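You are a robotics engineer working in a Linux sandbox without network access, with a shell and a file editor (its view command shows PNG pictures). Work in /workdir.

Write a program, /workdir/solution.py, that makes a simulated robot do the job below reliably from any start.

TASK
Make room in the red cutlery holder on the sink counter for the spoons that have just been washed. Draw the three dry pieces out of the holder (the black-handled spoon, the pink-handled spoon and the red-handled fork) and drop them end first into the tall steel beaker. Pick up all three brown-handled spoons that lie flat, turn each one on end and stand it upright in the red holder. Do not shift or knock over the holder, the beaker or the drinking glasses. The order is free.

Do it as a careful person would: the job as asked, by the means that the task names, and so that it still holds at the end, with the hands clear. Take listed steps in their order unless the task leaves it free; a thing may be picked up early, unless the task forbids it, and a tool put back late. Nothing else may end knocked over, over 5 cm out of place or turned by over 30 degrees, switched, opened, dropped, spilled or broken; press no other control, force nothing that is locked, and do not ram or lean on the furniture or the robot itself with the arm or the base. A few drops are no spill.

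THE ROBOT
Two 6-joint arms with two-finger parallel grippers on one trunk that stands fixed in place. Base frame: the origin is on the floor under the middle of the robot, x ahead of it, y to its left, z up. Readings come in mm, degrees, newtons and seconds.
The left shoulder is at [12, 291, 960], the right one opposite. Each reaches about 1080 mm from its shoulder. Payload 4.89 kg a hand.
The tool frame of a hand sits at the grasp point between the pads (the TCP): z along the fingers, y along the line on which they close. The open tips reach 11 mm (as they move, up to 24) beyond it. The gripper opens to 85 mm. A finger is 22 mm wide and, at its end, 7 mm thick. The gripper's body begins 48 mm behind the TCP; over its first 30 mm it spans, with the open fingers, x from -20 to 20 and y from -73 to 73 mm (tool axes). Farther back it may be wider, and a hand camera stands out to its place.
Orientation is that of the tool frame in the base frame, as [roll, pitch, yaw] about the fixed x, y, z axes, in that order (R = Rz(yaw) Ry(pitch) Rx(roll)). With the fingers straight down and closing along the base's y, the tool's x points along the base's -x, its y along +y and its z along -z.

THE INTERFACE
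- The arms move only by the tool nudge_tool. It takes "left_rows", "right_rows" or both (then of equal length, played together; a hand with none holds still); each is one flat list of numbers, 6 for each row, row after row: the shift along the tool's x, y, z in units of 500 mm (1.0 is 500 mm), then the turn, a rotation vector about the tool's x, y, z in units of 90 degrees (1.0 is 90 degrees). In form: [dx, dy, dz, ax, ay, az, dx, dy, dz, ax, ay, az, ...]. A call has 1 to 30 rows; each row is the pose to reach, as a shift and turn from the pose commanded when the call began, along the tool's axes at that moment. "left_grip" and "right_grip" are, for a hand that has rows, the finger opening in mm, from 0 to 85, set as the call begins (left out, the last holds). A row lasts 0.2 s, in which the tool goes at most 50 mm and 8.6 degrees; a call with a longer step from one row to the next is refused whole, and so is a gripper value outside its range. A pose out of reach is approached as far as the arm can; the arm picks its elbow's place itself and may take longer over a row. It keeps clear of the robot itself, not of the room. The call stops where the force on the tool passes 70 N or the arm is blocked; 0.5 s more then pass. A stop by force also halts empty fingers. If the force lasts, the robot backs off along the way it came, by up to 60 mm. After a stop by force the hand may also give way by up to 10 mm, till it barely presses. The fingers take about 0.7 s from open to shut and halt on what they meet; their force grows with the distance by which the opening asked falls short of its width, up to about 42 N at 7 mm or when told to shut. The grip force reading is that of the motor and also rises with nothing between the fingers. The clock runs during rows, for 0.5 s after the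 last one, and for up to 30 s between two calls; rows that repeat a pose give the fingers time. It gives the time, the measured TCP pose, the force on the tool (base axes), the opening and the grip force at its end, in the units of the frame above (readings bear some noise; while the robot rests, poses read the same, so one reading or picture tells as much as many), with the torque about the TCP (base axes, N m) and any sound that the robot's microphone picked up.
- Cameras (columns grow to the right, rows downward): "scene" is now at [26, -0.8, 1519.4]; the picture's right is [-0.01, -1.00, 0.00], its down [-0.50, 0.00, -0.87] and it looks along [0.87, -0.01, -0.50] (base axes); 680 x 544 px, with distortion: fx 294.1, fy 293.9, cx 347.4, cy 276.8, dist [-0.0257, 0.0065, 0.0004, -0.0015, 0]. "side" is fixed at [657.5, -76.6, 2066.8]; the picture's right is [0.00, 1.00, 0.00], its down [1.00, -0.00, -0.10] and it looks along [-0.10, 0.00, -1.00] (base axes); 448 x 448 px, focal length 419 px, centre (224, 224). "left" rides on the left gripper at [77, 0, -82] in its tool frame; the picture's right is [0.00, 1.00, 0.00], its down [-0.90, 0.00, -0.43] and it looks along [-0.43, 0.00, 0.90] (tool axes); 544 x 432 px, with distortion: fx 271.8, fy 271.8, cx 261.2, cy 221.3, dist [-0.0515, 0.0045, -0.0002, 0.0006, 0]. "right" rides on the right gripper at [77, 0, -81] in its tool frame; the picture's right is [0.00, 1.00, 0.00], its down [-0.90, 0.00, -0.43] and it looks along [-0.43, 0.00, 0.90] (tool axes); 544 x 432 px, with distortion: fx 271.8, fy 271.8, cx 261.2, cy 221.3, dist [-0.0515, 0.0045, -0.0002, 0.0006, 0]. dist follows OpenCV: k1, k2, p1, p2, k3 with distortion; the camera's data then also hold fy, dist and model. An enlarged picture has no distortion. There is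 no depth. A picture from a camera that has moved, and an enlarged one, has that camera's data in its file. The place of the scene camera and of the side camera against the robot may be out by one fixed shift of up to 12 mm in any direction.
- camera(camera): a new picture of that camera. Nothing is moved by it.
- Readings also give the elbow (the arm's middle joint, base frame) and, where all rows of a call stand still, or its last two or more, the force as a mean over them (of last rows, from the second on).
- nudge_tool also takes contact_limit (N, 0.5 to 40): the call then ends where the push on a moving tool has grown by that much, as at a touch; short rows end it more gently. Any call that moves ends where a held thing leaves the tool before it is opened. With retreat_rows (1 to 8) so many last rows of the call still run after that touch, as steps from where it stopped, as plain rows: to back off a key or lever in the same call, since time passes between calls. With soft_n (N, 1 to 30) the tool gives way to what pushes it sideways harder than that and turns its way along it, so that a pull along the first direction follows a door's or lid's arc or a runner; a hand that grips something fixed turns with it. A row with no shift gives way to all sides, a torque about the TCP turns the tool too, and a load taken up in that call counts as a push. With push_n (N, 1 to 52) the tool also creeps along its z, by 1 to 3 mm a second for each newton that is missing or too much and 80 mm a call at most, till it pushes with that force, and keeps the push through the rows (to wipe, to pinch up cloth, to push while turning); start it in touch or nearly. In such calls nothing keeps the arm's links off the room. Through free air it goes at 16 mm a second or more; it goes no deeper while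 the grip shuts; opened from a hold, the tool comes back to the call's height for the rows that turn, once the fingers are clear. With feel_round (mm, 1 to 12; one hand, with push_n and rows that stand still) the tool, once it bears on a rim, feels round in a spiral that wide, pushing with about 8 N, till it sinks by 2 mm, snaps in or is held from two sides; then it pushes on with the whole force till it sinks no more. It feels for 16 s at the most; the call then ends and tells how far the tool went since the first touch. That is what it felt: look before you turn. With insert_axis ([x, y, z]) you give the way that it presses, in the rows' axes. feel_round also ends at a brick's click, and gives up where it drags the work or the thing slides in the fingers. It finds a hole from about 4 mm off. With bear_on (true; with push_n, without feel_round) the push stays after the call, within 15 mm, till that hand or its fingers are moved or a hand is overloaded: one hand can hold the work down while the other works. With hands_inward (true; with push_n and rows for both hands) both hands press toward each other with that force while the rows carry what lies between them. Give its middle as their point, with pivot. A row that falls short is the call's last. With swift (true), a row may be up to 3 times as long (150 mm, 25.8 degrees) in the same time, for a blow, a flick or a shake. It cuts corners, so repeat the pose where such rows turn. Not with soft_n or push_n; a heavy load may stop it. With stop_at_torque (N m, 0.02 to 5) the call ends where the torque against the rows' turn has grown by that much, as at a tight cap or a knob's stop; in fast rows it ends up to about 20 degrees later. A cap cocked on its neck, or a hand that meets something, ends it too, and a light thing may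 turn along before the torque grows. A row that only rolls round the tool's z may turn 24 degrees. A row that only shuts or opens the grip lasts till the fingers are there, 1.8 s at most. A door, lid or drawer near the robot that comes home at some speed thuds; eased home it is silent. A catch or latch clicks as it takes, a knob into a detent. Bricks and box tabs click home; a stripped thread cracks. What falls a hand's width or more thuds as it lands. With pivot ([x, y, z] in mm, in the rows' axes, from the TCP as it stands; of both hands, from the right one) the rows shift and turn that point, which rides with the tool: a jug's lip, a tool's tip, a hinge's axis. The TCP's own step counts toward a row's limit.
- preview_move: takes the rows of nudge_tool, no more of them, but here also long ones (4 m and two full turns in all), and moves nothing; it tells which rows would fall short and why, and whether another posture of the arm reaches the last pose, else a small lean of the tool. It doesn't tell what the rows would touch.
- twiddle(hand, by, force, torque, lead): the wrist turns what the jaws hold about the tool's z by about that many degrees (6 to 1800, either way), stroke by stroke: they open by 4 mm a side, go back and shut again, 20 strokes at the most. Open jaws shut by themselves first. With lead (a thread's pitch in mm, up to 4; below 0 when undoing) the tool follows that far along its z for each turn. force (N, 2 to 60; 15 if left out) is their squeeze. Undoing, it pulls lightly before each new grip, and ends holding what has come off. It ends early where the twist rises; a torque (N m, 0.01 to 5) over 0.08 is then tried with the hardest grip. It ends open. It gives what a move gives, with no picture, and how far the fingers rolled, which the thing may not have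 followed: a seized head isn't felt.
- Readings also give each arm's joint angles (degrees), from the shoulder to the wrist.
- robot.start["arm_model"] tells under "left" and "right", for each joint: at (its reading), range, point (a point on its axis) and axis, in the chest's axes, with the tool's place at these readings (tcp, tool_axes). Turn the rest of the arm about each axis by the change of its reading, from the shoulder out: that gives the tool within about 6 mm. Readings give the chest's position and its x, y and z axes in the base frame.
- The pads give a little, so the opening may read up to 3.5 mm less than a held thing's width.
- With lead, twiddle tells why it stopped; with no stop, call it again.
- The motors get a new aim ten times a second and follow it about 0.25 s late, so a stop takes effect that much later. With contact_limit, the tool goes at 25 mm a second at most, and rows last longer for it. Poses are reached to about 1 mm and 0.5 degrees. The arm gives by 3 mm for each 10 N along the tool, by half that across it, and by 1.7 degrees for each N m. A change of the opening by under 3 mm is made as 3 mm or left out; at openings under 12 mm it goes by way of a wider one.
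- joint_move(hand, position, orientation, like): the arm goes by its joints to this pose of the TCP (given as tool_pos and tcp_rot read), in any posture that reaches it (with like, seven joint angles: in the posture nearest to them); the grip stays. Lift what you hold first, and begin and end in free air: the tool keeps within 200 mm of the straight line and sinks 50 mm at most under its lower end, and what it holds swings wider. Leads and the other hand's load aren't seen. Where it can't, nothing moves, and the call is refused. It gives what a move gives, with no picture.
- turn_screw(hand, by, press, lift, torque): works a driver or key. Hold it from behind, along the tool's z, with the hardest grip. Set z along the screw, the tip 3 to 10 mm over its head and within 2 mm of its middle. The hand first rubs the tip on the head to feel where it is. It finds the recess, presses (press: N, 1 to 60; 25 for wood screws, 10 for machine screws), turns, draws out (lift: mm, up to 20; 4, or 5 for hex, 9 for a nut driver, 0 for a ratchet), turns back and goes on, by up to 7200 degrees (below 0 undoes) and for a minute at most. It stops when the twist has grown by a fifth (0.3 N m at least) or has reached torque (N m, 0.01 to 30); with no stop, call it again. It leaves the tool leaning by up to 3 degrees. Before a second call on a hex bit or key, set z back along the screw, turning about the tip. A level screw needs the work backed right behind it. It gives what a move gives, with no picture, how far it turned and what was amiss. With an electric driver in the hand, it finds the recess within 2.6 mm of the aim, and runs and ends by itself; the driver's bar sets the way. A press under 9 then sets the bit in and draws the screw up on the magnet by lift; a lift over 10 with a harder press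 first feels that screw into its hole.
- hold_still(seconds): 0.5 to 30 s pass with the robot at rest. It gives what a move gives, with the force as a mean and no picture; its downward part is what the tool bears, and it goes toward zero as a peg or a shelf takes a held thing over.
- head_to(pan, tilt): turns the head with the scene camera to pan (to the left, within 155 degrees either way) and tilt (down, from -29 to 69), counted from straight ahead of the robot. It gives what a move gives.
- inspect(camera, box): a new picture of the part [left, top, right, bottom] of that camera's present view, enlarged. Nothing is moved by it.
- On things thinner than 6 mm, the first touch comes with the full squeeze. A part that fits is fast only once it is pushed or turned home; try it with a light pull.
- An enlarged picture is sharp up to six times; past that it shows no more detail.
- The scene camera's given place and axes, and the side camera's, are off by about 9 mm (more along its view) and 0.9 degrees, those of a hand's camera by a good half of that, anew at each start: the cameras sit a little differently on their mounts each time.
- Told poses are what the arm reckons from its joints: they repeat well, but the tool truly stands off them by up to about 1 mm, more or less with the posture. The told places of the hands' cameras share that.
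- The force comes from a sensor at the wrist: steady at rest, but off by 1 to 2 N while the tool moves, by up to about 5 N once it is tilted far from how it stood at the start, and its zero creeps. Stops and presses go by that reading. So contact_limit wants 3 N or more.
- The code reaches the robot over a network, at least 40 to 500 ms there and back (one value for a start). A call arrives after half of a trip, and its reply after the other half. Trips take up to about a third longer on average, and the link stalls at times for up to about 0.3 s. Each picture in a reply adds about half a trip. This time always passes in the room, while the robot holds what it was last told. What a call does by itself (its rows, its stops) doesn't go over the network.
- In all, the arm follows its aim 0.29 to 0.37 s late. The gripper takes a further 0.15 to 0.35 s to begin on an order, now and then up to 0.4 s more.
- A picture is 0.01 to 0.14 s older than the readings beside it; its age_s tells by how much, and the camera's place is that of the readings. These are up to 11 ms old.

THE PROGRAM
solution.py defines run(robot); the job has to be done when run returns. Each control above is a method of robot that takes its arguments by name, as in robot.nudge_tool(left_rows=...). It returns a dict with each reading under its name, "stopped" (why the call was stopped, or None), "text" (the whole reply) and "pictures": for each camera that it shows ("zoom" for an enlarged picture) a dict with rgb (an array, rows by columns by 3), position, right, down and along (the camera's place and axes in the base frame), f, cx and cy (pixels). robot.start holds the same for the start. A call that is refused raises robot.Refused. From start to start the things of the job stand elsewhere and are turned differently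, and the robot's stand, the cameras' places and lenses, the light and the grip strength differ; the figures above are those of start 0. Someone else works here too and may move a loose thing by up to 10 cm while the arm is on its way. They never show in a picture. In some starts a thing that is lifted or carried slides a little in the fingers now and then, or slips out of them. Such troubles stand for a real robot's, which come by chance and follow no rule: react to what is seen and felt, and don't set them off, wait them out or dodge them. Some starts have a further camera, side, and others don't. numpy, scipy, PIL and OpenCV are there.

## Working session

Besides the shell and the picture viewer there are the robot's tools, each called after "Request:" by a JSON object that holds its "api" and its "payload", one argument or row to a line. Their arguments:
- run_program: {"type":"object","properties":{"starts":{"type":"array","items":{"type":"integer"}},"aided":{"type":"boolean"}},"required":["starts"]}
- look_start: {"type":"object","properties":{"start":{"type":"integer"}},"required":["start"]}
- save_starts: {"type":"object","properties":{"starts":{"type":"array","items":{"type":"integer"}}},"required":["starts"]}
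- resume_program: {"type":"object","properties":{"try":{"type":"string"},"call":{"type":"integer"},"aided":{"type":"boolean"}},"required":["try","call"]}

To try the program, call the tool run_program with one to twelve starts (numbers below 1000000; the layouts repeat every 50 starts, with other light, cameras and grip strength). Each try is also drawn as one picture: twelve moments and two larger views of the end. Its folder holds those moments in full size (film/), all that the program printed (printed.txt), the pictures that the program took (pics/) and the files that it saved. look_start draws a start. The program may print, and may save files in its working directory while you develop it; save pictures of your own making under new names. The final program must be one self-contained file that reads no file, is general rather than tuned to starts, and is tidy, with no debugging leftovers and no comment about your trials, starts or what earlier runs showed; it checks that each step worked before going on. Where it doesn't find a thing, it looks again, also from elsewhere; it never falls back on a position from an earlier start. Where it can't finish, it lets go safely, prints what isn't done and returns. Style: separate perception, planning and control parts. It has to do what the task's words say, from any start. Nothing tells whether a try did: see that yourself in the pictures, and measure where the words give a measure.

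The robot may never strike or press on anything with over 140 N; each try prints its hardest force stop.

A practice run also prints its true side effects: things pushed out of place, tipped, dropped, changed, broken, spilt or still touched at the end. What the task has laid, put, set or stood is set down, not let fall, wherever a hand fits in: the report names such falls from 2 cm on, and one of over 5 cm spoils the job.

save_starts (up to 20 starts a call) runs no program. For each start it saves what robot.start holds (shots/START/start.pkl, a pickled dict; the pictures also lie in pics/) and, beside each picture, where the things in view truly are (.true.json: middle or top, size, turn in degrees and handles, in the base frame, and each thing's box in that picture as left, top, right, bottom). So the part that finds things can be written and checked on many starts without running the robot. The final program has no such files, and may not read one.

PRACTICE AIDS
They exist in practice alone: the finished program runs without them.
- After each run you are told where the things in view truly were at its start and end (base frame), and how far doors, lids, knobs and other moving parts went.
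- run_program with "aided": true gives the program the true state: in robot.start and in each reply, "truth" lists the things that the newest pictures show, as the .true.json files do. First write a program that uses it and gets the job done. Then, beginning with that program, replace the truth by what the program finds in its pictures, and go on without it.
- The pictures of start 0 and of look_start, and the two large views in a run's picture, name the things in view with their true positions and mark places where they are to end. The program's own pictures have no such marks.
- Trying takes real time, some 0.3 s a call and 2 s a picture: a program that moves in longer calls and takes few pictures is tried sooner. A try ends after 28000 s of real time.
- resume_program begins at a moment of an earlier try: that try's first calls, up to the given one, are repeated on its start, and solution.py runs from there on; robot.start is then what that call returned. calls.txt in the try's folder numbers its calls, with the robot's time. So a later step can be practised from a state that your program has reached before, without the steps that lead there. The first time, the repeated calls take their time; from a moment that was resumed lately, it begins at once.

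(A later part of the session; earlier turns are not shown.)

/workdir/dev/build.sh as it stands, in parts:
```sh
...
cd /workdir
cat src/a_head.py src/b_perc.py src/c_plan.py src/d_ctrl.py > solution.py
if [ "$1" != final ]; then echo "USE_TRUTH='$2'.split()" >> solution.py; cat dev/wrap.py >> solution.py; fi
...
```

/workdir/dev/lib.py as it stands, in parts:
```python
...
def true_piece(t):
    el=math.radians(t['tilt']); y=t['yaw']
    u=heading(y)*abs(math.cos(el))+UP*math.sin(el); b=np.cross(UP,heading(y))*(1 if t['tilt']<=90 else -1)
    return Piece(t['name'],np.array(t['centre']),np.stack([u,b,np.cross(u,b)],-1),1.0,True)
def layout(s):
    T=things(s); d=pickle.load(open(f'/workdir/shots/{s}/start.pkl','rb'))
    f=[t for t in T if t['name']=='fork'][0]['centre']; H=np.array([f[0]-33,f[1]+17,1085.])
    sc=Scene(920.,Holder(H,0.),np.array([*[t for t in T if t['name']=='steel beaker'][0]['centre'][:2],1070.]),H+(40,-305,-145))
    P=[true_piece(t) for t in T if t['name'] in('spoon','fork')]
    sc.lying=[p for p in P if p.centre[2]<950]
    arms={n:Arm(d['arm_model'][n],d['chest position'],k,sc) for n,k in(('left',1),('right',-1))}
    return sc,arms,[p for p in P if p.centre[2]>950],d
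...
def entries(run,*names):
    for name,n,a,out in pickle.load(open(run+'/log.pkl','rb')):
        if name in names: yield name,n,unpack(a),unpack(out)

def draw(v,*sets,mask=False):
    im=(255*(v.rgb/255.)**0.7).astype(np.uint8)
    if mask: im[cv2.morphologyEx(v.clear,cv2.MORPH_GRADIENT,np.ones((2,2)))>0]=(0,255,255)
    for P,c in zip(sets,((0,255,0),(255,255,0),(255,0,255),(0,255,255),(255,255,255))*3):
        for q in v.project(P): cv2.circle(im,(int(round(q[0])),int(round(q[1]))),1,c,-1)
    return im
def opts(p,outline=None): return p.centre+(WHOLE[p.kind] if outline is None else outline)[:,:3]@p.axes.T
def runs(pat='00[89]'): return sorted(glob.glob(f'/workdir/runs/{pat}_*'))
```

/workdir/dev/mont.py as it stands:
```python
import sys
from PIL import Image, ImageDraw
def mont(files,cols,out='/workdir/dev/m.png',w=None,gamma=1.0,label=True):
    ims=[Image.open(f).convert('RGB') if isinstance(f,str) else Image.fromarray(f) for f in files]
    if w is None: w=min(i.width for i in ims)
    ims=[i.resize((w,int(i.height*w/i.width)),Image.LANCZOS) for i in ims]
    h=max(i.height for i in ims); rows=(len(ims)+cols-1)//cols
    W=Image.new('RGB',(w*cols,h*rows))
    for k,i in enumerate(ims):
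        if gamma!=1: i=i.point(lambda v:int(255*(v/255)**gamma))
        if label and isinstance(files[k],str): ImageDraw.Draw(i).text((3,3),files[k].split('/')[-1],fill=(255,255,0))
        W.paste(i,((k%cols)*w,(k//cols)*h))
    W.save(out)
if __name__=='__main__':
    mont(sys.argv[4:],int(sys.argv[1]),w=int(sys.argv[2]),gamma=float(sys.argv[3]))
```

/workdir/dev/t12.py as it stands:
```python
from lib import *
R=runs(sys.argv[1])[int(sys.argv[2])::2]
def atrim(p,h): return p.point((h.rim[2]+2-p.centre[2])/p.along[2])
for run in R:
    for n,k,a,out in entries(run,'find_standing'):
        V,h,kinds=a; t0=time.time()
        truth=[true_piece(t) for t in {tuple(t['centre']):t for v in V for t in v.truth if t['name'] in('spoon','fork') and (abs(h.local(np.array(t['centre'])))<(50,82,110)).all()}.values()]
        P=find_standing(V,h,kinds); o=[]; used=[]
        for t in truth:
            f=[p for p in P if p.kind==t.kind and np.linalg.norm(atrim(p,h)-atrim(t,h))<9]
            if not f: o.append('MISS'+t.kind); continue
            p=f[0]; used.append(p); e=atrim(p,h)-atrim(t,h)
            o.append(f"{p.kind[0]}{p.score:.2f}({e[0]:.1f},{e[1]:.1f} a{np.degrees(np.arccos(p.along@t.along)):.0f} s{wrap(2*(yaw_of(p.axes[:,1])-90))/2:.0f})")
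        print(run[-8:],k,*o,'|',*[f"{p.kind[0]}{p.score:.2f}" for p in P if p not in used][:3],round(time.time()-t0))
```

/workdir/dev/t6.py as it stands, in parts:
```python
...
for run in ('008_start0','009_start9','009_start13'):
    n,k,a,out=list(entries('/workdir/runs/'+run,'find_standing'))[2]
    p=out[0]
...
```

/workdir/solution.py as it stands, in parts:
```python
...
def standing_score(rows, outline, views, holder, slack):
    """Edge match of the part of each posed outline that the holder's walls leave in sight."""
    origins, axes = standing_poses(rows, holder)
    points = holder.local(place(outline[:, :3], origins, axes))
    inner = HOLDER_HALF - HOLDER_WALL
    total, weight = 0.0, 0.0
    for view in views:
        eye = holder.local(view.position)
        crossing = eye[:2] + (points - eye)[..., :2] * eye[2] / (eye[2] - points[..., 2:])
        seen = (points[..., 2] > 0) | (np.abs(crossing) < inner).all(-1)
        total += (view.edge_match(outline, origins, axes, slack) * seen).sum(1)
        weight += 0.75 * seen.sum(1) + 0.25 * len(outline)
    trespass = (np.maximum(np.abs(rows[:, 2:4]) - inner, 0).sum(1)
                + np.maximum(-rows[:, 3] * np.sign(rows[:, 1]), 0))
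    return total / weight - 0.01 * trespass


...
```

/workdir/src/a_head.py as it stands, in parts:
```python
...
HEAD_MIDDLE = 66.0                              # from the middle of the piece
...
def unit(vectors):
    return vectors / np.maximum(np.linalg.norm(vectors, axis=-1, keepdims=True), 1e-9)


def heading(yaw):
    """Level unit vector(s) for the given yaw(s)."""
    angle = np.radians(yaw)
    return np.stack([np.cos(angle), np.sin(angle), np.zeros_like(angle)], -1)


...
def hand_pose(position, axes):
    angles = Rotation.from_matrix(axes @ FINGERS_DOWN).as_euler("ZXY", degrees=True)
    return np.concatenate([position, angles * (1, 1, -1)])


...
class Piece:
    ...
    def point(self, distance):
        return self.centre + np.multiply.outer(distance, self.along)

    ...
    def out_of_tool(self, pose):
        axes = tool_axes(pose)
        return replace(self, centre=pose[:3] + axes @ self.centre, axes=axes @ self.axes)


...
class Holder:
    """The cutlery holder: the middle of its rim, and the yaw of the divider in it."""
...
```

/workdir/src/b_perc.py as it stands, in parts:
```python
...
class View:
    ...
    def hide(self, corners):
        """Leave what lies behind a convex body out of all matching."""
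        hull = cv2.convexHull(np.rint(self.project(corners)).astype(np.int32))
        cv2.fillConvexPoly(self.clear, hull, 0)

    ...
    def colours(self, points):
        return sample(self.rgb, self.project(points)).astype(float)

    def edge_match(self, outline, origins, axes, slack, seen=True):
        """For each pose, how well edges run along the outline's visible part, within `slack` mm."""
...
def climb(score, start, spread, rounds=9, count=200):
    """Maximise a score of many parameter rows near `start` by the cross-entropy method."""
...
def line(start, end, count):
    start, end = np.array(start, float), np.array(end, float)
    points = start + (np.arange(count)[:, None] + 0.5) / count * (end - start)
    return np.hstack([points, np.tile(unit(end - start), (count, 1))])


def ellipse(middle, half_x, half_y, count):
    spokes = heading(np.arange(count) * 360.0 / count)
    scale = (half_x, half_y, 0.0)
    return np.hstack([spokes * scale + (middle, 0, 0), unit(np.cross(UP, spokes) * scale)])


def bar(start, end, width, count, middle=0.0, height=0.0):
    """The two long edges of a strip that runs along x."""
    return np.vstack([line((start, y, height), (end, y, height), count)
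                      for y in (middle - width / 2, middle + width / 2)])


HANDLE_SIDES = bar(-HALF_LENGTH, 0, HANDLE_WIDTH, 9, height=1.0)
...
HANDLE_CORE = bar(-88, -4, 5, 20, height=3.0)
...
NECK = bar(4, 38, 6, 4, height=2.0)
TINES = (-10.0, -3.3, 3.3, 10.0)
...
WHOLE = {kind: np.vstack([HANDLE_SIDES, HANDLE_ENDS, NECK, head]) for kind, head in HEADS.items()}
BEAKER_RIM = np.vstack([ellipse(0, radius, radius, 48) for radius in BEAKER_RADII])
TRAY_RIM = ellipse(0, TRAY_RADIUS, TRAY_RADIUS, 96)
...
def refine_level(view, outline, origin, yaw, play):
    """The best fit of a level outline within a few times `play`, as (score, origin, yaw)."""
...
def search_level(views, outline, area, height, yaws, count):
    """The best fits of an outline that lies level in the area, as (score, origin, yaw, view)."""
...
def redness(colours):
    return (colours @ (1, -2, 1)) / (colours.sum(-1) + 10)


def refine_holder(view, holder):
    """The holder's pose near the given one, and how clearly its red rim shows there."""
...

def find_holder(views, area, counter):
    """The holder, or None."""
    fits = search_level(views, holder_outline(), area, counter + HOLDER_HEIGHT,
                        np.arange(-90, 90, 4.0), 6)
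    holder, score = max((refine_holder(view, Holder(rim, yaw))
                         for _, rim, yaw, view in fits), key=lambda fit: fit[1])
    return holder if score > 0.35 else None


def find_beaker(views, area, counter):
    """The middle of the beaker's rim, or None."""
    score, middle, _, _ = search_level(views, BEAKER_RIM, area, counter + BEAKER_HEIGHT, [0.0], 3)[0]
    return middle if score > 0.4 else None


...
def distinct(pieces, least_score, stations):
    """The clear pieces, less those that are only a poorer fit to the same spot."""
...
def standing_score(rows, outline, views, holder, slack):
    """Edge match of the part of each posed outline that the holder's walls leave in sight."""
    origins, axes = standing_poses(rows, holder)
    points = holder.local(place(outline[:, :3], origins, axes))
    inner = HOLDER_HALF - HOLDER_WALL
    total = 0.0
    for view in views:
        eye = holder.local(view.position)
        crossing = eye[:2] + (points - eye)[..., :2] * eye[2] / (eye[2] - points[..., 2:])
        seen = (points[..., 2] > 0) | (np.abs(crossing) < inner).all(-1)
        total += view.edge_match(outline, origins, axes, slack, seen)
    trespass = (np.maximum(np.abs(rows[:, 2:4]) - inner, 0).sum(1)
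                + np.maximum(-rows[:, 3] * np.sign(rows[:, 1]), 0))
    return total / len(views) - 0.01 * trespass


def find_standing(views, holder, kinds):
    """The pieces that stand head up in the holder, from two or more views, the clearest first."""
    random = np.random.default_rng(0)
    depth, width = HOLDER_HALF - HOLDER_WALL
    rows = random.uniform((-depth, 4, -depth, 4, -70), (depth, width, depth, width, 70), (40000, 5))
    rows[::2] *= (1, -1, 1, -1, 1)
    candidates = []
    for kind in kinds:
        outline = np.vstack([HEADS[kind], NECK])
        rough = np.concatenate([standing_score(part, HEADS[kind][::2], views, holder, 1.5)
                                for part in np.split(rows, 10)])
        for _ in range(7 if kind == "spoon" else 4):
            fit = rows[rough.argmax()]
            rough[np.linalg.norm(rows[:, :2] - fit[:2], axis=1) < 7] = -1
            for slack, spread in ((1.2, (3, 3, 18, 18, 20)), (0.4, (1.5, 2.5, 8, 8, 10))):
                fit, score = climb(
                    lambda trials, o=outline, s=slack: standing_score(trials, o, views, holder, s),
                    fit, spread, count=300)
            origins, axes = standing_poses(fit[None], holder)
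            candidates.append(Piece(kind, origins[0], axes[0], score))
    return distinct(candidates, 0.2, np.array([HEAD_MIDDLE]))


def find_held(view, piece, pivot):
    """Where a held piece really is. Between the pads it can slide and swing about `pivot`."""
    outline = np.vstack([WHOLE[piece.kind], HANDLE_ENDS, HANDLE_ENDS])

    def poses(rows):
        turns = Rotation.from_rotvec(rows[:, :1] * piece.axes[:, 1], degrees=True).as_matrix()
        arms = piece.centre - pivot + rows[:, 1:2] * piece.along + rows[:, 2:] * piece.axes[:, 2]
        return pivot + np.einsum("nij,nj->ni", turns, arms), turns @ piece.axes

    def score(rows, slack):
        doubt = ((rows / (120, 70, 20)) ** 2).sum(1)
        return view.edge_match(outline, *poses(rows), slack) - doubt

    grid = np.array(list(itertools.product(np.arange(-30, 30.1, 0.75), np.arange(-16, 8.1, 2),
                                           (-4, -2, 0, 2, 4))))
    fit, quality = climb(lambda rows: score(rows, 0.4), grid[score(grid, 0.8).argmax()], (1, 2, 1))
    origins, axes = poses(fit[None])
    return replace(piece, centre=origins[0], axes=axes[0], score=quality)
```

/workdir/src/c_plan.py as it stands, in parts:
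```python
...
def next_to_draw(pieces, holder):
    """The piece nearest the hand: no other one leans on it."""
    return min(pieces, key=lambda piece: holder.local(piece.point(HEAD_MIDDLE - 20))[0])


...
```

View /workdir/dev/m.png

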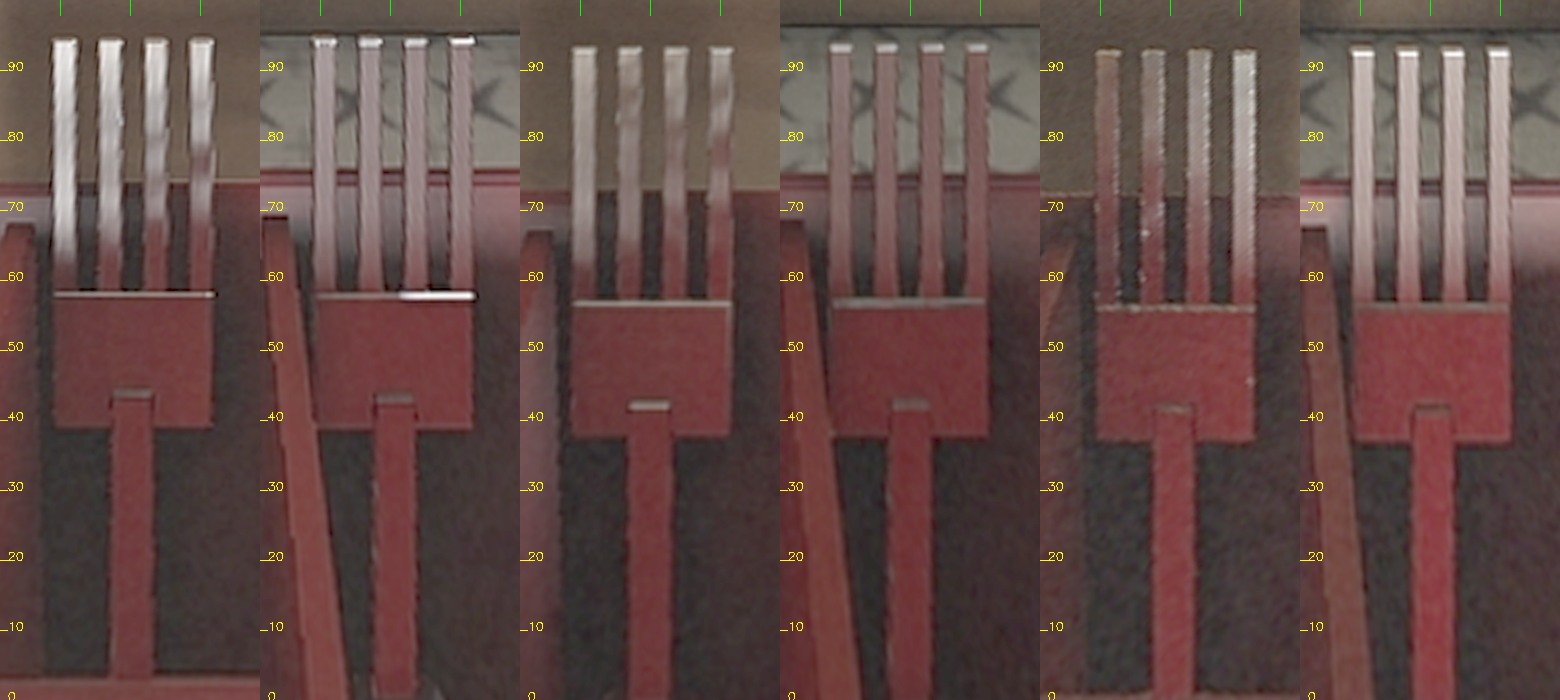

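```bash
cd /workdir && python3 - <<'E'
p='src/b_perc.py'; s=open(p).read()
a=s.index("TINES = "); b=s.index("WHOLE = ")
s=s[:a]+'''TINES = (-9.7, -3.25, 3.25, 9.7)
HEADS = {
    "spoon": ellipse(HEAD_MIDDLE, 27.5, 17.7, 28) + (0, 0, 2, 0, 0, 0),
    "fork": np.vstack([*(bar(60, 92, 3.2, 2, y) for y in TINES), bar(39, 56, 23, 3),
                       *(line((93.3, y - 1, 0), (93.3, y + 1, 0), 2) for y in TINES),
                       *(line((38, 4 * side, 0), (38, 11 * side, 0), 3) for side in (-1, 1)),
                       line((57, -11, 0), (57, 11, 0), 6)]),
}
'''+s[b:]
s=s.replace('''    total = 0.0
    for view in views:''','''    total, weight = 0.0, 0.0
    for view in views:''').replace('''        total += view.edge_match(outline, origins, axes, slack, seen)
''','''        sight = unit(view.position - origins - HEAD_MIDDLE * axes[:, :, 0])
        facing = np.abs((sight * axes[:, :, 2]).sum(1))
        total += facing * view.edge_match(outline, origins, axes, slack, seen)
        weight += facing
''').replace("return total / len(views) -","return total / np.maximum(weight, 0.9) -")
s=s.replace("(-depth, 4, -depth, 4, -70), (depth, width, depth, width, 70), (40000, 5))","(-depth, 4, -depth, 4, -90), (depth, width, depth, width, 90), (60000, 5))")
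s=s.replace('for _ in range(7 if kind == "spoon" else 4):','for _ in range(12):').replace("axis=1) < 7] = -1","axis=1) < 5.5] = -1")
open(p,'w').write(s)
E
cd dev; export OMP_NUM_THREADS=1; python3 t12.py '00[89]' 0 > o0.txt & python3 t12.py '00[89]' 1 > o1.txt; wait; cat o0.txt o1.txt | grep -v " 22 " | cut -c1-110 | awk 'NR%2==1'; cat o0.txt o1.txt | grep " 22 " | cut -c1-110
```

```text
8_start0 44 f0.89(1.3,-0.4 a1 s0) s0.89(-2.1,-1.2 a1 s15) | s0.48 s0.39 f0.37 7
9_start1 44 f0.84(-0.7,0.5 a4 s0) s0.90(-0.4,-0.3 a2 s13) | f0.37 f0.37 s0.35 7
_start13 44 f0.91(0.0,-0.3 a3 s0) s0.84(0.1,0.3 a1 s16) | f0.38 f0.35 f0.35 8
9_start2 44 f0.91(1.5,-0.0 a4 s1) s0.92(0.8,0.3 a1 s18) | s0.64 f0.39 f0.36 7
9_start5 44 f0.87(1.0,0.1 a3 s1) s0.92(-0.8,-0.6 a1 s15) | f0.40 s0.38 s0.37 7
9_start7 44 f0.81(2.1,1.0 a6 s2) s0.83(2.9,1.5 a4 s12) | s0.41 s0.41 f0.35 6
8_start3 44 f0.89(0.8,-0.3 a3 s3) s0.91(-0.2,0.0 a1 s16) | s0.63 f0.36 f0.34 7
_start11 44 f0.89(2.1,-0.7 a5 s-2) s0.91(-0.0,-1.7 a2 s13) | f0.40 f0.35 f0.35 7
_start15 44 f0.88(1.3,1.6 a4 s-1) s0.90(-0.7,1.0 a1 s16) | s0.60 s0.36 f0.34 8
9_start4 44 f0.85(0.8,0.3 a3 s-1) s0.91(-0.3,-0.7 a1 s11) | s0.38 f0.36 s0.36 7
9_start6 44 f0.88(1.5,-0.1 a3 s0) s0.88(-1.1,0.1 a0 s16) | s0.38 f0.37 f0.37 7
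9_start9 44 f0.92(0.3,0.2 a2 s-2) s0.93(-1.5,0.0 a1 s14) | s0.65 f0.38 s0.37 6
8_start0 22 s0.86(-0.7,-0.2 a0 s-2) MISSfork s0.90(-1.1,-1.0 a1 s15) | s0.64 s0.52 f0.39 7
9_start1 22 s0.84(1.2,0.1 a2 s-2) MISSfork s0.90(1.1,-0.1 a3 s16) | s0.55 f0.36 f0.35 6
_start13 22 s0.83(1.2,-0.5 a2 s-3) MISSfork s0.84(0.1,0.0 a2 s12) | s0.54 f0.42 f0.31 8
9_start2 22 s0.87(1.7,-0.4 a1 s-3) MISSfork s0.92(1.2,0.1 a2 s14) | s0.58 s0.57 f0.41 7
9_start5 22 s0.86(0.8,-0.3 a1 s-2) MISSfork s0.91(-0.3,-0.7 a1 s14) | f0.38 f0.36 f0.35 7
9_start7 22 s0.84(1.1,1.2 a2 s-6) MISSfork s0.83(1.7,1.5 a3 s16) | s0.54 f0.39 f0.38 7
8_start3 22 s0.87(0.2,-0.9 a1 s-5) MISSfork s0.92(-0.2,-0.4 a1 s14) | s0.59 s0.55 f0.37 7
_start11 22 s0.86(1.1,-1.3 a2 s-4) MISSfork s0.91(1.2,-1.4 a2 s13) | s0.55 f0.42 f0.36 7
_start15 22 s0.84(0.4,1.6 a1 s-1) MISSfork s0.90(-0.9,0.9 a1 s13) | f0.40 f0.26 f0.24 8
9_start4 22 s0.85(-1.4,-0.2 a1 s-1) MISSfork s0.91(0.1,-0.5 a1 s16) | f0.36 f0.35 f0.35 7
9_start6 22 s0.85(0.3,0.0 a1 s-1) MISSfork s0.87(1.7,0.7 a2 s14) | s0.57 f0.39 f0.36 7
9_start9 22 s0.87(-1.2,0.2 a0 s-0) MISSfork s0.93(-1.8,0.0 a0 s13) | s0.60 f0.43 f0.36 6
```

```bash
cd /workdir/dev && cat > t13.py <<'E'
from lib import *
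ims=[]
for run in runs(sys.argv[1]):
    o=[]
    for n,k,a,out in entries(run,'find_held'):
        v,p,pivot=a
        t=true_piece(min([t for t in v.truth if t['name'] in('spoon','fork')],key=lambda t:np.linalg.norm(t['centre']-p.centre)))
        q=find_held(v,p,pivot)
        e=(q.point(-92.5)-t.point(-92.5))@p.axes; eh=(q.point(70)-t.point(70))@p.axes; e0=(p.point(-92.5)-t.point(-92.5))@p.axes
        o.append(f"{p.kind[0]}{q.score:.2f}[{e[0]:.0f} {e[1]:.0f} {e[2]:.0f} h{eh[2]:.0f}|{e0[2]:.0f}]")
        if max(abs(e[2]),abs(eh[2]),abs(e[1]))>6 or abs(e[0])>9: ims.append(draw(v,opts(q),opts(t)))
    print(run[-7:],*o)
if ims: mont(ims[:8],4,w=440)
E
python3 t13.py '00[89]'
```

```text
_start0 s0.75[-5 0 0 h-1|6] s0.65[-4 -0 0 h-0|-0] s0.50[-2 1 0 h-0|1] s0.45[-1 0 -2 h1|-0] f0.71[0 -1 2 h1|-0] f0.51[1 -0 1 h1|-2] s0.62[-3 -0 1 h-0|0] s0.54[-0 -1 1 h2|13] s0.58[-2 0 2 h2|0]
_start3 s0.76[-5 -0 0 h-1|0] s0.73[-5 0 0 h-0|1] s0.22[2 4 3 h3|-1] s0.19[7 4 49 h8|-1] f0.72[-1 0 2 h-0|-0] f0.60[0 1 2 h1|2] s0.57[-2 0 2 h1|1] s0.61[-7 -0 0 h-0|-1] s0.65[-6 -1 1 h-0|-0]
_start1 s0.63[-9 1 -1 h-3|0] s0.66[-8 1 0 h-2|2] s0.45[26 5 -91 h-8|-1] s0.25[-5 4 1 h-1|0] f0.61[-4 1 1 h-1|-1] f0.52[-2 -0 3 h-0|1] s0.42[-6 2 1 h0|1] s0.43[-2 -3 1 h1|0] s0.42[-1 2 0 h0|-1]
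start11 s0.66[-4 -1 -0 h-1|-0] s0.80[-4 -1 -0 h-1|0] s0.42[-5 0 1 h-0|-1] s0.46[-4 0 2 h-0|-0] f0.62[-2 -0 1 h-0|-2] f0.58[1 -1 2 h1|0] s0.60[-4 -1 1 h-0|0] s0.46[-3 1 1 h1|1] s0.55[-2 -1 2 h1|1]
start13 s0.72[-6 -1 1 h-1|1] s0.67[-6 0 1 h-1|-0] s0.25[-6 4 1 h-1|-0] s0.22[-0 3 -32 h-3|0] f0.60[-8 0 1 h-2|-1] f0.48[-5 0 1 h-1|-1] s0.46[-5 1 0 h-0|1] s0.44[-2 0 1 h0|-7] s0.49[-5 1 1 h-1|6]
start15 s0.70[-2 -0 1 h0|0] s0.77[-5 -0 1 h-1|2] s0.66[-4 0 2 h-0|0] s0.64[10 2 -72 h-8|1] f0.66[2 1 2 h1|-1] f0.67[1 0 3 h0|0] s0.63[-6 1 1 h1|1] s0.60[-3 -1 2 h-0|2] s0.40[-3 1 1 h0|1]
_start2 s0.76[-6 -0 0 h-2|1] s0.74[-5 -1 1 h-1|2] s0.56[-3 0 0 h0|2] s0.56[-3 -1 1 h1|-2] f0.70[-1 0 2 h-1|-0] f0.65[-3 -1 1 h-1|-1] s0.54[-4 -1 2 h-1|1]
_start4 s0.70[-4 -1 1 h-0|1] s0.80[-6 -1 -0 h-1|-1] s0.52[-1 1 2 h0|-1] s0.43[-3 0 1 h0|-0] f0.69[-2 -0 2 h0|-1] f0.67[0 -1 3 h1|0] s0.60[-4 -0 1 h-0|1] s0.57[-4 -0 0 h0|-0] s0.59[-2 1 0 h1|-0]
_start5 s0.70[-2 -0 1 h0|0] s0.73[-3 0 2 h0|2] s0.26[0 3 2 h1|-0] s0.38[-4 2 -0 h0|-2] f0.74[1 -0 3 h0|0] f0.65[-0 -0 2 h-0|-0] s0.59[-3 -1 1 h1|1] s0.48[-3 2 1 h2|-0]
_start6 s0.72[-3 0 0 h-1|-0] s0.82[-4 0 0 h-1|2] s0.21[-3 5 1 h1|-2] s0.22[3 6 -35 h-3|-3] f0.66[-2 0 2 h-0|18] f0.57[-4 0 1 h-1|-1] s0.59[-2 -0 1 h1|10] s0.40[-1 1 -16 h14|-28] s0.56[-4 -0 -1 h-1|12]
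_start7 s0.68[-6 -1 1 h-1|1] s0.73[-5 1 1 h-1|0] s0.26[-0 4 3 h1|0] s0.31[2 5 -34 h-4|-1]
_start9 s0.73[-3 -0 2 h0|0] s0.72[-3 1 1 h0|-1] s0.47[28 4 -92 h-8|-1] s0.32[2 3 -29 h-2|1] f0.64[3 0 3 h2|11] f0.61[-1 -0 2 h-1|-1] s0.57[-4 -0 1 h0|12] s0.69[-4 -1 2 h-0|1] s0.61[-3 -1 2 h2|1]
```

View /workdir/dev/m.png

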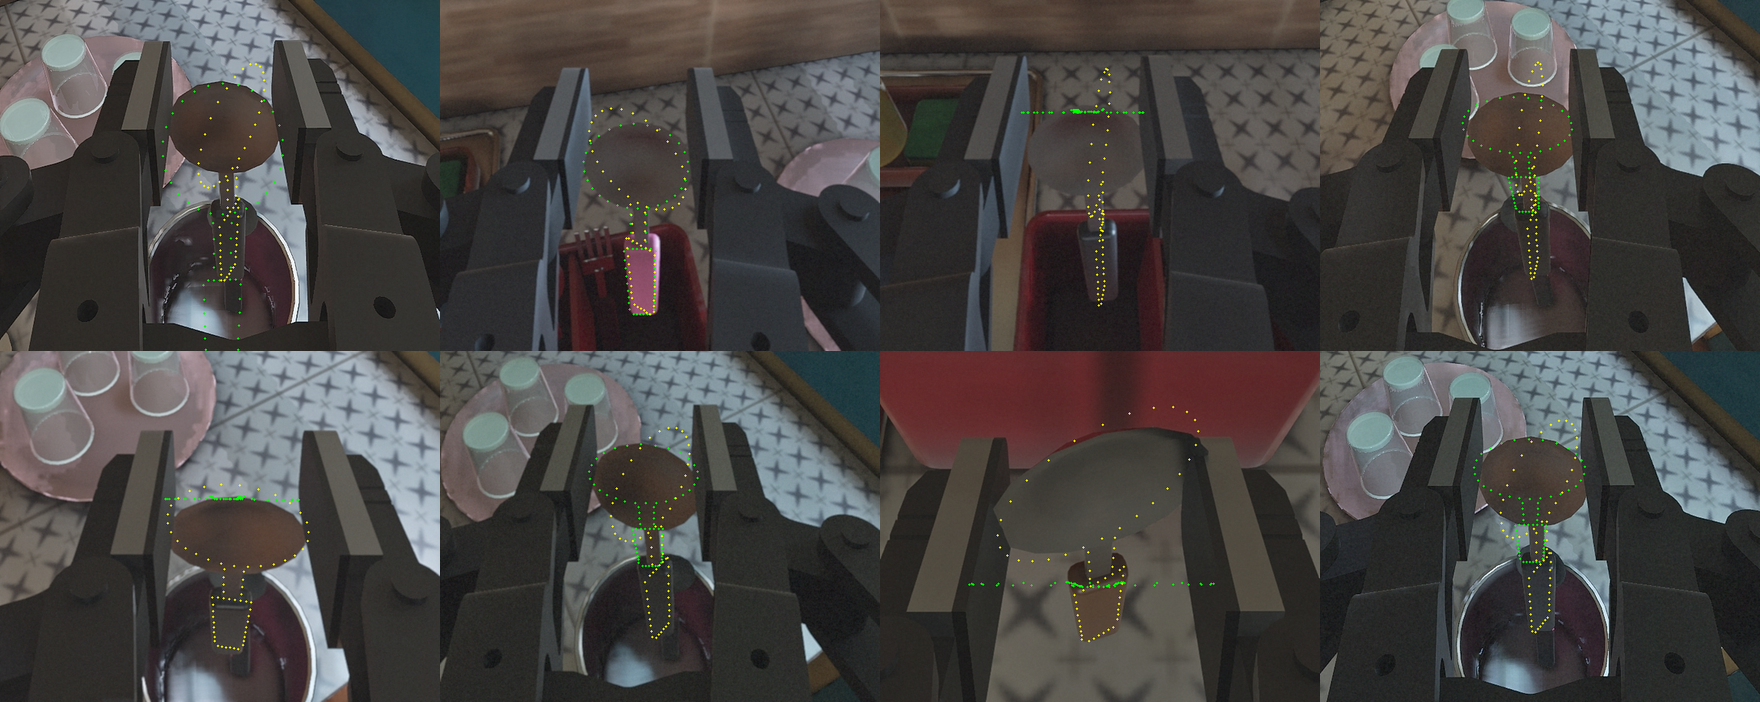

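```bash
cd /workdir && python3 - <<'E'
p='src/b_perc.py'; s=open(p).read()
a=s.index("def find_held(")
s=s[:a]+'''def find_held(view, piece, pivot):
    """Where a held piece really is: it may have slid between the pads and swung about `pivot`."""
    spread = np.array([6.0, 7.0, 1.2, 6.0, 0.5, 2.0])   # turn about and shift along its axes

    def poses(rows):
        turns = Rotation.from_rotvec(rows[:, :3] @ piece.axes.T, degrees=True).as_matrix()
        arms = piece.centre - pivot + rows[:, 3:] @ piece.axes.T
        return pivot + np.einsum("nij,nj->ni", turns, arms), turns @ piece.axes

    def score(rows, slack):
        origins, axes = poses(rows)
        facing = np.minimum(np.abs(((view.position - origins) * axes[:, :, 2]).sum(1)) / 22, 1)
        doubt = 0.004 * ((rows / spread) ** 2).sum(1)
        return facing * view.edge_match(WHOLE[piece.kind], origins, axes, slack) - doubt

    rows = np.random.default_rng(0).normal(size=(8000, 6)) * spread
    fit, quality = max((climb(lambda trials: score(trials, 0.4), start, spread / 3)
                        for start in rows[np.argsort(-score(rows, 0.8))[:4]]), key=lambda fit: fit[1])
    origins, axes = poses(fit[None])
    return replace(piece, centre=origins[0], axes=axes[0], score=quality)


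'''
s=s.replace("distinct(candidates, 0.2, np.array([HEAD_MIDDLE]))","distinct(candidates, 0.72, np.array([HEAD_MIDDLE]))")
open(p,'w').write(s)
E
cd dev; python3 t13.py '00[89]'; cat > t14.py <<'E'
from lib import *
# slide between the first in-hand check and later looks
for run in runs():
    o=[]
    for n,k,a,out in entries(run,'look'):
        v,L=a
        if L is None or v.hand_pose[2]<1250 or not v.distortion.any(): continue
        p=L.out_of_tool(v.hand_pose); T=[t for t in v.truth if t['name'] in('spoon','fork')]
        t=min(T,key=lambda t:np.linalg.norm(t['centre']-p.centre)); o.append(round(np.linalg.norm(t['centre']-p.centre)))
    print(o,end=' ')
E
python3 t14.py
```

```text
_start0 s0.79[-4 -1 1 h0|6] s0.74[-3 -1 0 h0|-0] s0.59[-4 -0 -0 h-1|1] s0.63[-1 -1 -3 h1|-0] f0.74[-2 -1 2 h0|-0] f0.68[1 -1 1 h1|-2] s0.65[-3 -1 1 h0|0] s0.56[0 -1 1 h3|13] s0.61[-2 -0 2 h2|0]
_start3 s0.78[-5 -1 1 h-1|0] s0.85[-5 -1 0 h-0|1] s0.63[-2 -2 2 h-0|-1] s0.61[-1 -1 -1 h0|-1] f0.76[-1 -1 2 h-0|-0] f0.71[-1 0 1 h1|2] s0.65[-3 -0 2 h-0|1] s0.62[-4 -1 0 h1|-1] s0.65[-4 -0 1 h1|-0]
_start1 s0.70[-7 -1 0 h-1|0] s0.78[-7 -1 0 h-1|2] s0.54[-6 -2 1 h-1|-1] s0.70[-7 -2 0 h-2|0] f0.67[-2 -0 2 h-0|-1] f0.68[-2 -2 3 h-0|1] s0.57[-6 -0 1 h1|1] s0.60[-3 -1 0 h1|0] s0.62[-2 0 -0 h-0|-1]
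start11 s0.70[-4 -1 -0 h-1|-0] s0.83[-5 -1 -1 h-1|0] s0.60[-4 -2 1 h-0|-1] s0.73[-5 -2 1 h-1|-0] f0.72[-1 -1 0 h0|-2] f0.73[-1 -2 2 h-0|0] s0.62[-4 -1 1 h-0|0] s0.57[-2 -0 2 h1|1] s0.62[-4 -0 1 h-1|1]
start13 s0.73[-5 -1 1 h-1|1] s0.72[-4 0 1 h-0|-0] s0.53[-5 -3 2 h-1|-0] s0.58[-4 -2 1 h-0|0] f0.74[-3 -1 1 h-0|-1] f0.62[-2 -1 1 h0|-1] s0.60[-3 -0 1 h0|1] s0.58[-5 -0 1 h-0|-7] s0.59[-4 -1 1 h-1|6]
start15 s0.71[-2 -0 1 h1|0] s0.83[-4 -0 1 h-1|2] s0.69[-4 0 2 h-0|0] s0.53[-2 0 2 h2|1] f0.69[3 1 3 h1|-1] f0.69[-0 0 3 h-0|0] s0.61[-5 1 1 h1|1] s0.64[-2 -1 1 h0|2] s0.62[-2 -1 1 h1|1]
_start2 s0.77[-6 -1 0 h-2|1] s0.81[-5 -1 1 h-1|2] s0.58[-3 -1 0 h-0|2] s0.66[-5 -1 -3 h-0|-2] f0.75[-2 1 2 h-1|-0] f0.72[-2 -0 1 h-1|-1] s0.61[-5 0 2 h-1|1]
_start4 s0.72[-5 0 1 h-1|1] s0.83[-7 -0 -1 h-1|-1] s0.65[-2 -1 1 h0|-1] s0.64[-3 -2 0 h-0|-0] f0.70[-2 0 2 h0|-1] f0.70[-1 -0 3 h0|0] s0.59[-3 0 1 h0|1] s0.59[-2 -1 0 h1|-0] s0.64[-2 -0 0 h1|-0]
_start5 s0.74[-4 -1 0 h-1|0] s0.82[-6 -1 1 h-1|2] s0.70[-5 -3 0 h-2|-0] s0.64[-6 0 -1 h-1|-2] f0.75[-1 -0 2 h-1|0] f0.70[1 -0 2 h0|-0] s0.62[-3 -0 1 h1|1] s0.59[-5 1 1 h1|-0]
_start6 s0.73[-5 1 -0 h-2|-0] s0.85[-4 -1 -0 h-1|2] s0.54[-2 -1 1 h-0|-2] s0.59[-4 -0 0 h-1|-3] f0.69[0 -1 2 h1|18] f0.66[-1 -1 1 h0|-1] s0.57[-2 -0 1 h1|10] s0.23[4 -0 -6 h4|-28] s0.59[-2 -0 -1 h0|12]
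_start7 s0.70[-4 -0 1 h1|1] s0.83[-5 -0 1 h-1|0] s0.57[-2 -2 2 h-1|0] s0.65[-3 -1 1 h-1|-1]
_start9 s0.76[-3 -0 2 h0|0] s0.83[-4 -0 1 h0|-1] s0.61[-2 -3 2 h1|-1] s0.70[-5 -3 2 h-0|1] f0.69[-1 -1 2 h1|11] f0.71[0 -1 2 h-0|-1] s0.56[-3 -0 1 h0|12] s0.72[-3 0 2 h0|1] s0.67[-4 -0 2 h2|1]
[1, 0, 0, 1, 0, 1, 1, 1, 1] [0, 1, 3, 3, 0, 1, 1, 3, 1] [0, 1, 4, 3, 1, 1, 1, 1, 2] [2, 1, 0, 2, 0, 1, 1, 1, 1] [0, 1, 3, 2, 1, 1, 1, 1, 2] [0, 1, 1, 1, 1, 1, 1, 2, 1] [1, 1, 2, 1, 2, 1, 4] [1, 1, 0, 1, 1, 1, 1, 0, 1] [0, 1, 1, 1, 1, 1, 1, 1] [0, 4, 3, 2, 1, 0, 1, 2, 1] [0, 1, 3, 3] [1, 1, 3, 4, 1, 1, 1, 0, 1] 
```

```bash
cd /workdir/dev && cat > t15.py <<'E'
from lib import *
rng=np.random.default_rng(0)
for run in runs():
    R={'b':[],'h':[],'B':[],'p':[]}; pieces=None
    for n,k,a,out in entries(run,'look','find_holder','find_beaker','find_standing'):
        if n=='find_holder': h=out; continue
        if n=='find_standing': pieces=out; continue
        if n=='find_beaker':
            b=out
            if not hasattr(a[0][0],'hand_pose') or a[0][0].hand_opening>80:
                f=search_level(a[0],BEAKER_RIM,a[1],a[2]+150,[0.],3); R['B']+=[*(f[0][1]-b)[:2],f[0][0]*10,f[1][0]*10]
            if not hasattr(a[0][0],'hand_pose'):
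                f=search_level(a[0],TRAY_RIM,a[1],a[2]+20,[0.],3); R['B']+=[*(f[0][1]-h.rim-(40,-305,0))[:2],f[0][0]*10,f[1][0]*10]
            continue
        v,L=a
        if pieces is not None:
            p=next_to_draw(pieces,h); pieces=None; O=np.vstack([HEADS[p.kind],NECK])
            def fit(c): 
                return climb(lambda r:v.edge_match(O,c+r,np.tile(p.axes,(len(r),1,1)),.6),(0,0,0),(2,2,1),rounds=5,count=100)
            f,s=fit(p.centre); R['p'].append([f[1],s*10,10*max(fit(p.centre+d*heading(y))[1] for d,y in zip(rng.uniform(15,60,4),rng.uniform(0,360,4)))]); continue
        if L is None or v.hand_pose[2]<1250 or not v.distortion.any(): continue
        p=L.out_of_tool(v.hand_pose)
        for part in (HANDLE_SIDES,HEADS[p.kind]): v.hide(opts(p,part*(1,1.15,1,1,1,1)))
        offs=[np.zeros(3)]+[d*heading(y) for d,y in zip(rng.uniform(20,100,5),rng.uniform(0,360,5))]
        if np.linalg.norm((p.centre-b)[:2])<60:
            F=[refine_level(v,BEAKER_RIM,b+o,0.,3) for o in offs]; R['b'].append([*(F[0][1]-b)[:2],F[0][0]*10,10*max(f[0] for f in F[1:])])
        else:
            F=[refine_holder(v,Holder(h.rim+o,h.yaw)) for o in offs]; R['h'].append([*(F[0][0].rim-h.rim)[:2],F[0][1]*10,10*max(f[1] for f in F[1:])])
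    print(run[-7:],np.array(R['B']).round().astype(int),*[f"{k}{np.abs(R[k])[:,:-2].max():.0f} {np.min(R[k],0)[-2]:.1f}/{np.max(R[k],0)[-1]:.1f}" for k in 'bhp' if R[k]])
E
python3 t15.py
```

```text
_start0 [-1 13  8  6 -1 14  6  4  0  0  9  4] b2 5.1/5.0 h4 4.9/2.8 p1 7.0/5.6
_start3 [ 3 -8  9  6 -5 -8  5  4  0 -1  9  6] b3 5.0/3.4 h1 4.9/2.0 p0 7.0/3.4
_start1 [15  8  9  8 21 19  6  4 -2  0  8  3] b3 5.4/3.3 h1 5.1/3.5 p1 5.2/3.5
start11 [-4  0  9  8 -1 -1  5  4 -1  0  8  4] b5 4.2/4.0 h4 4.8/5.4 p1 6.5/5.0
start13 [ -8   8   9   7   4 289   4   4  -1  -1   8   4] b3 4.8/3.3 h2 5.7/3.6 p1 6.5/2.7
start15 [ 14 -20   9   5  22 -19   6   4   0   1   8   4] b3 5.6/6.4 h2 4.2/3.8 p2 6.1/3.6
_start2 [ 3 -3  9  7  2  1  7  4  0  0  9  7] b5 4.7/4.4 h3 5.0/3.4 p0 7.1/5.2
_start4 [23 -4  9  9 26  5  7  4 -1  0  9  4] b5 4.8/3.3 h3 4.0/4.5 p1 6.1/5.0
_start5 [ 2 10  9  7  1 14  5  4  0  0  9  4] b6 4.7/3.5 h1 5.2/1.8 p1 7.1/5.1
_start6 [  -6    1    9    8 -250  181    5    5   -1    0    8    5] b5 4.2/3.6 h2 4.3/4.3 p0 5.7/3.3
_start7 [  -3   -9    9    6 -283 -195    5    4   -1    1    8    4] b6 5.0/4.8 p1 6.1/5.2
_start9 [-4  0  9  8 -7  4  7  4  0  0  9  8] b4 4.8/4.3 h3 4.9/1.7 p0 6.5/5.0
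```

```bash
cd /workdir/dev && cat > t16.py <<'E'
from lib import *
ims=[]
for s in range(30):
    sc,arms,st,d=layout(s); im=np.full((170,300,3),255,np.uint8)
    f=lambda p:(int(150-(p[1]-50)/4),int(165-(p[0]-370)/4))
    cv2.rectangle(im,f(sc.holder.rim+(50,82,0)),f(sc.holder.rim-(50,82,0)),(200,0,0),-1); cv2.circle(im,f(sc.beaker),13,(90,90,90),-1); cv2.circle(im,f(sc.tray),31,(230,160,170),-1)
    cv2.line(im,f(sc.holder.rim+(-305,-700,0)),f(sc.holder.rim+(-305,700,0)),(0,0,0)); cv2.rectangle(im,f(sc.holder.rim+(-238,87,0)),f(sc.holder.rim+(238,900,0)),(160,130,60))
    for p in sc.lying: cv2.line(im,f(p.point(-92)),f(p.point(60)),(100,50,0),2); cv2.circle(im,f(p.point(70)),5,(0,0,200),-1)
    cv2.putText(im,str(s),(3,15),0,.5,(0,0,0)); cv2.rectangle(im,(0,0),(299,169),(200,200,200)); ims.append(im)
mont(ims,5)
E
python3 t16.py
```

```text
(no output)
```

View /workdir/dev/m.png

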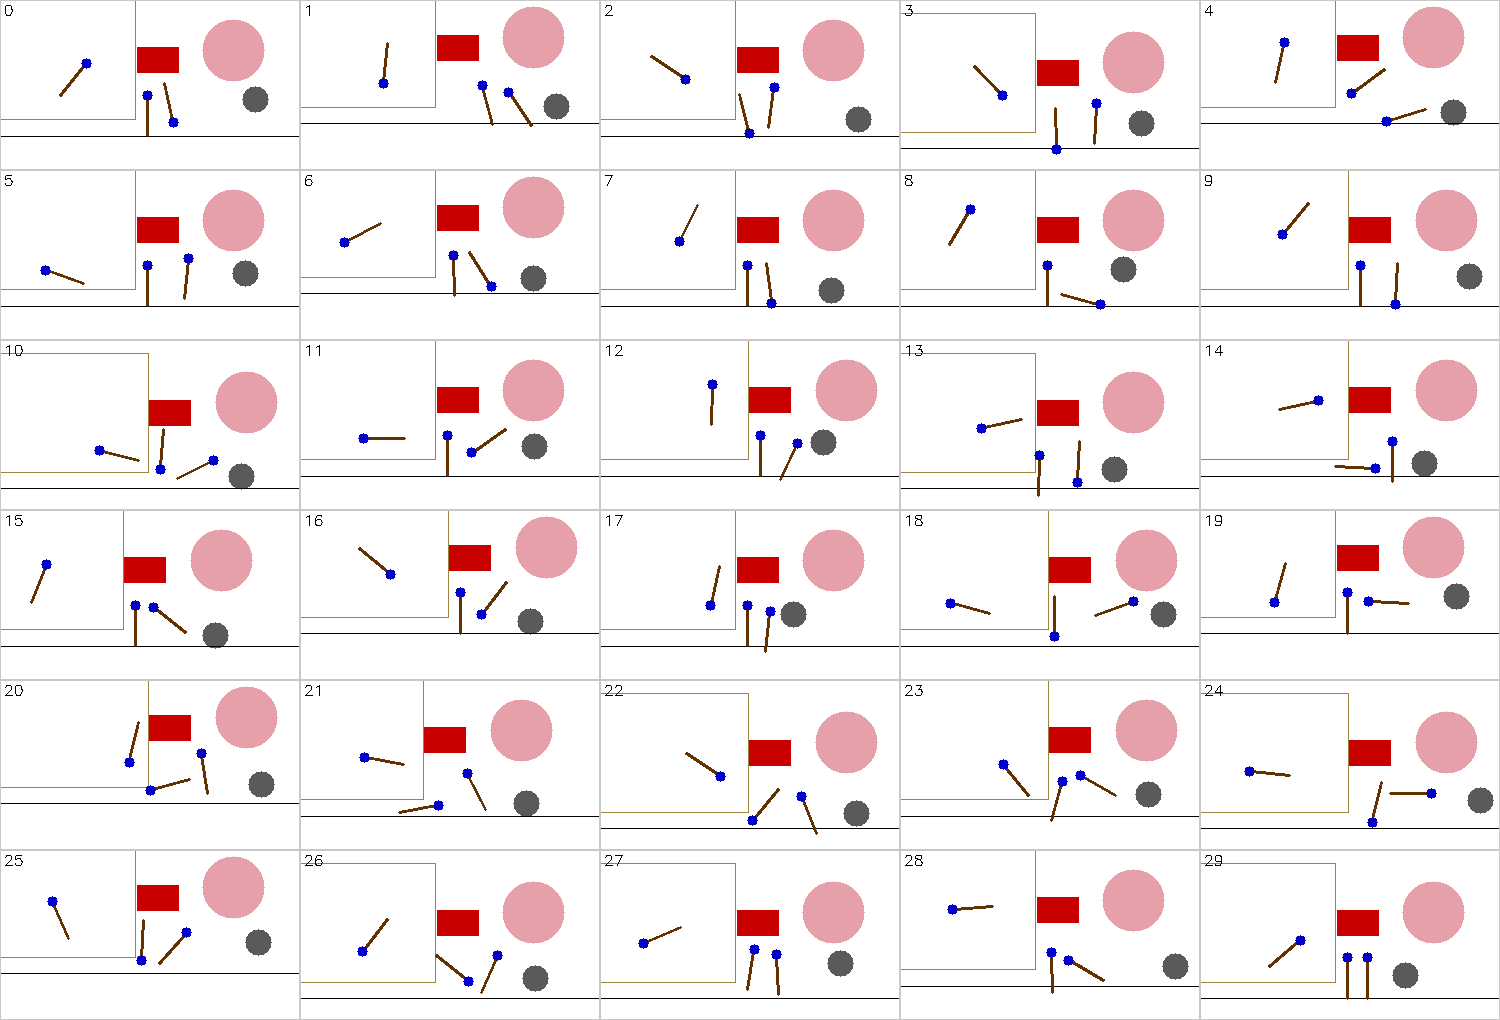

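```bash
cd /workdir/dev && cat > t14.py <<'E'
from lib import *
np.set_printoptions(precision=2)
C={i:[] for i in range(4)}
for run in runs():
    for i,(n,k,a,out) in enumerate(entries(run,'find_held')):
        q=find_held(*a); c=np.median(np.log(a[0].colours(opts(q,HANDLE_CORE))+8),0)
        C[min(i//2,3)].append([c[0]-c[1],c[2]-c[1],np.exp(c[1])-8])
for i in C: print(i,np.min(C[i],0),np.median(C[i],0),np.max(C[i],0))
for run in runs():
    n,k,a,b=next(entries(run,'find_beaker'))
    f=search_level(a[0],BEAKER_RIM,a[1],a[2]+150,[0.],6)
    n,k,a,t=next(entries(run,'find_tray'))
    v=a[0][1]
    print([(round(x[0],2),round(np.linalg.norm(x[1]-b))) for x in f if x is f[0] or np.linalg.norm(x[1]-f[0][1])>10][:3],*[np.percentile(redness(v.colours(t+ellipse(0,r,r,60)[:,:3])),[20,50,80]) for r in (85,165)])
E
python3 t14.py
```

```text
0 [ 0.54  0.11 39.  ] [ 0.73  0.28 61.5 ] [ 0.83  0.43 98.  ]
1 [-0.1  -0.08 22.  ] [ 0.09 -0.02 26.  ] [ 0.28  0.08 36.  ]
2 [ 0.74 -0.12 18.  ] [ 1.19 -0.02 28.  ] [ 1.58  0.07 44.  ]
3 [ 0.23 -0.38 33.  ] [ 0.32 -0.26 43.  ] [ 0.4  -0.15 59.  ]
[(0.83, 13), (0.73, 418), (0.71, 402)] [0.01 0.03 0.07] [-0.02  0.    0.02]
[(0.92, 8), (0.58, 331), (0.5, 495)] [0.03 0.06 0.1 ] [-0.    0.01  0.02]
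[(0.87, 17), (0.82, 987), (0.81, 983)] [0.   0.04 0.07] [-0.02 -0.01  0.  ]
[(0.94, 4), (0.81, 851), (0.79, 851)] [-0.01  0.02  0.06] [-0.02 -0.01  0.  ]
[(0.87, 11), (0.69, 259), (0.49, 420)] [-0.01  0.02  0.04] [-0.01  0.    0.02]
[(0.91, 24), (0.49, 485), (0.45, 302)] [0.02 0.04 0.09] [-0.01  0.    0.02]
[(0.92, 4), (0.78, 939), (0.72, 450)] [0.02 0.04 0.08] [-0.01  0.    0.01]
[(0.89, 23), (0.86, 949), (0.84, 946)] [-0.01  0.02  0.05] [-0.03 -0.02 -0.02]
[(0.93, 10), (0.73, 366), (0.58, 531)] [-0.    0.01  0.05] [-0.03 -0.01  0.  ]
[(0.9, 6), (0.77, 350), (0.76, 348)] [-0.02 -0.    0.05] [-0.04 -0.03 -0.02]
[(0.88, 10), (0.73, 858), (0.56, 323)] [-0.01  0.03  0.05] [-0.04 -0.02 -0.01]
[(0.86, 4), (0.8, 974), (0.75, 978)] [-0.    0.03  0.06] [-0.03 -0.01  0.  ]
```

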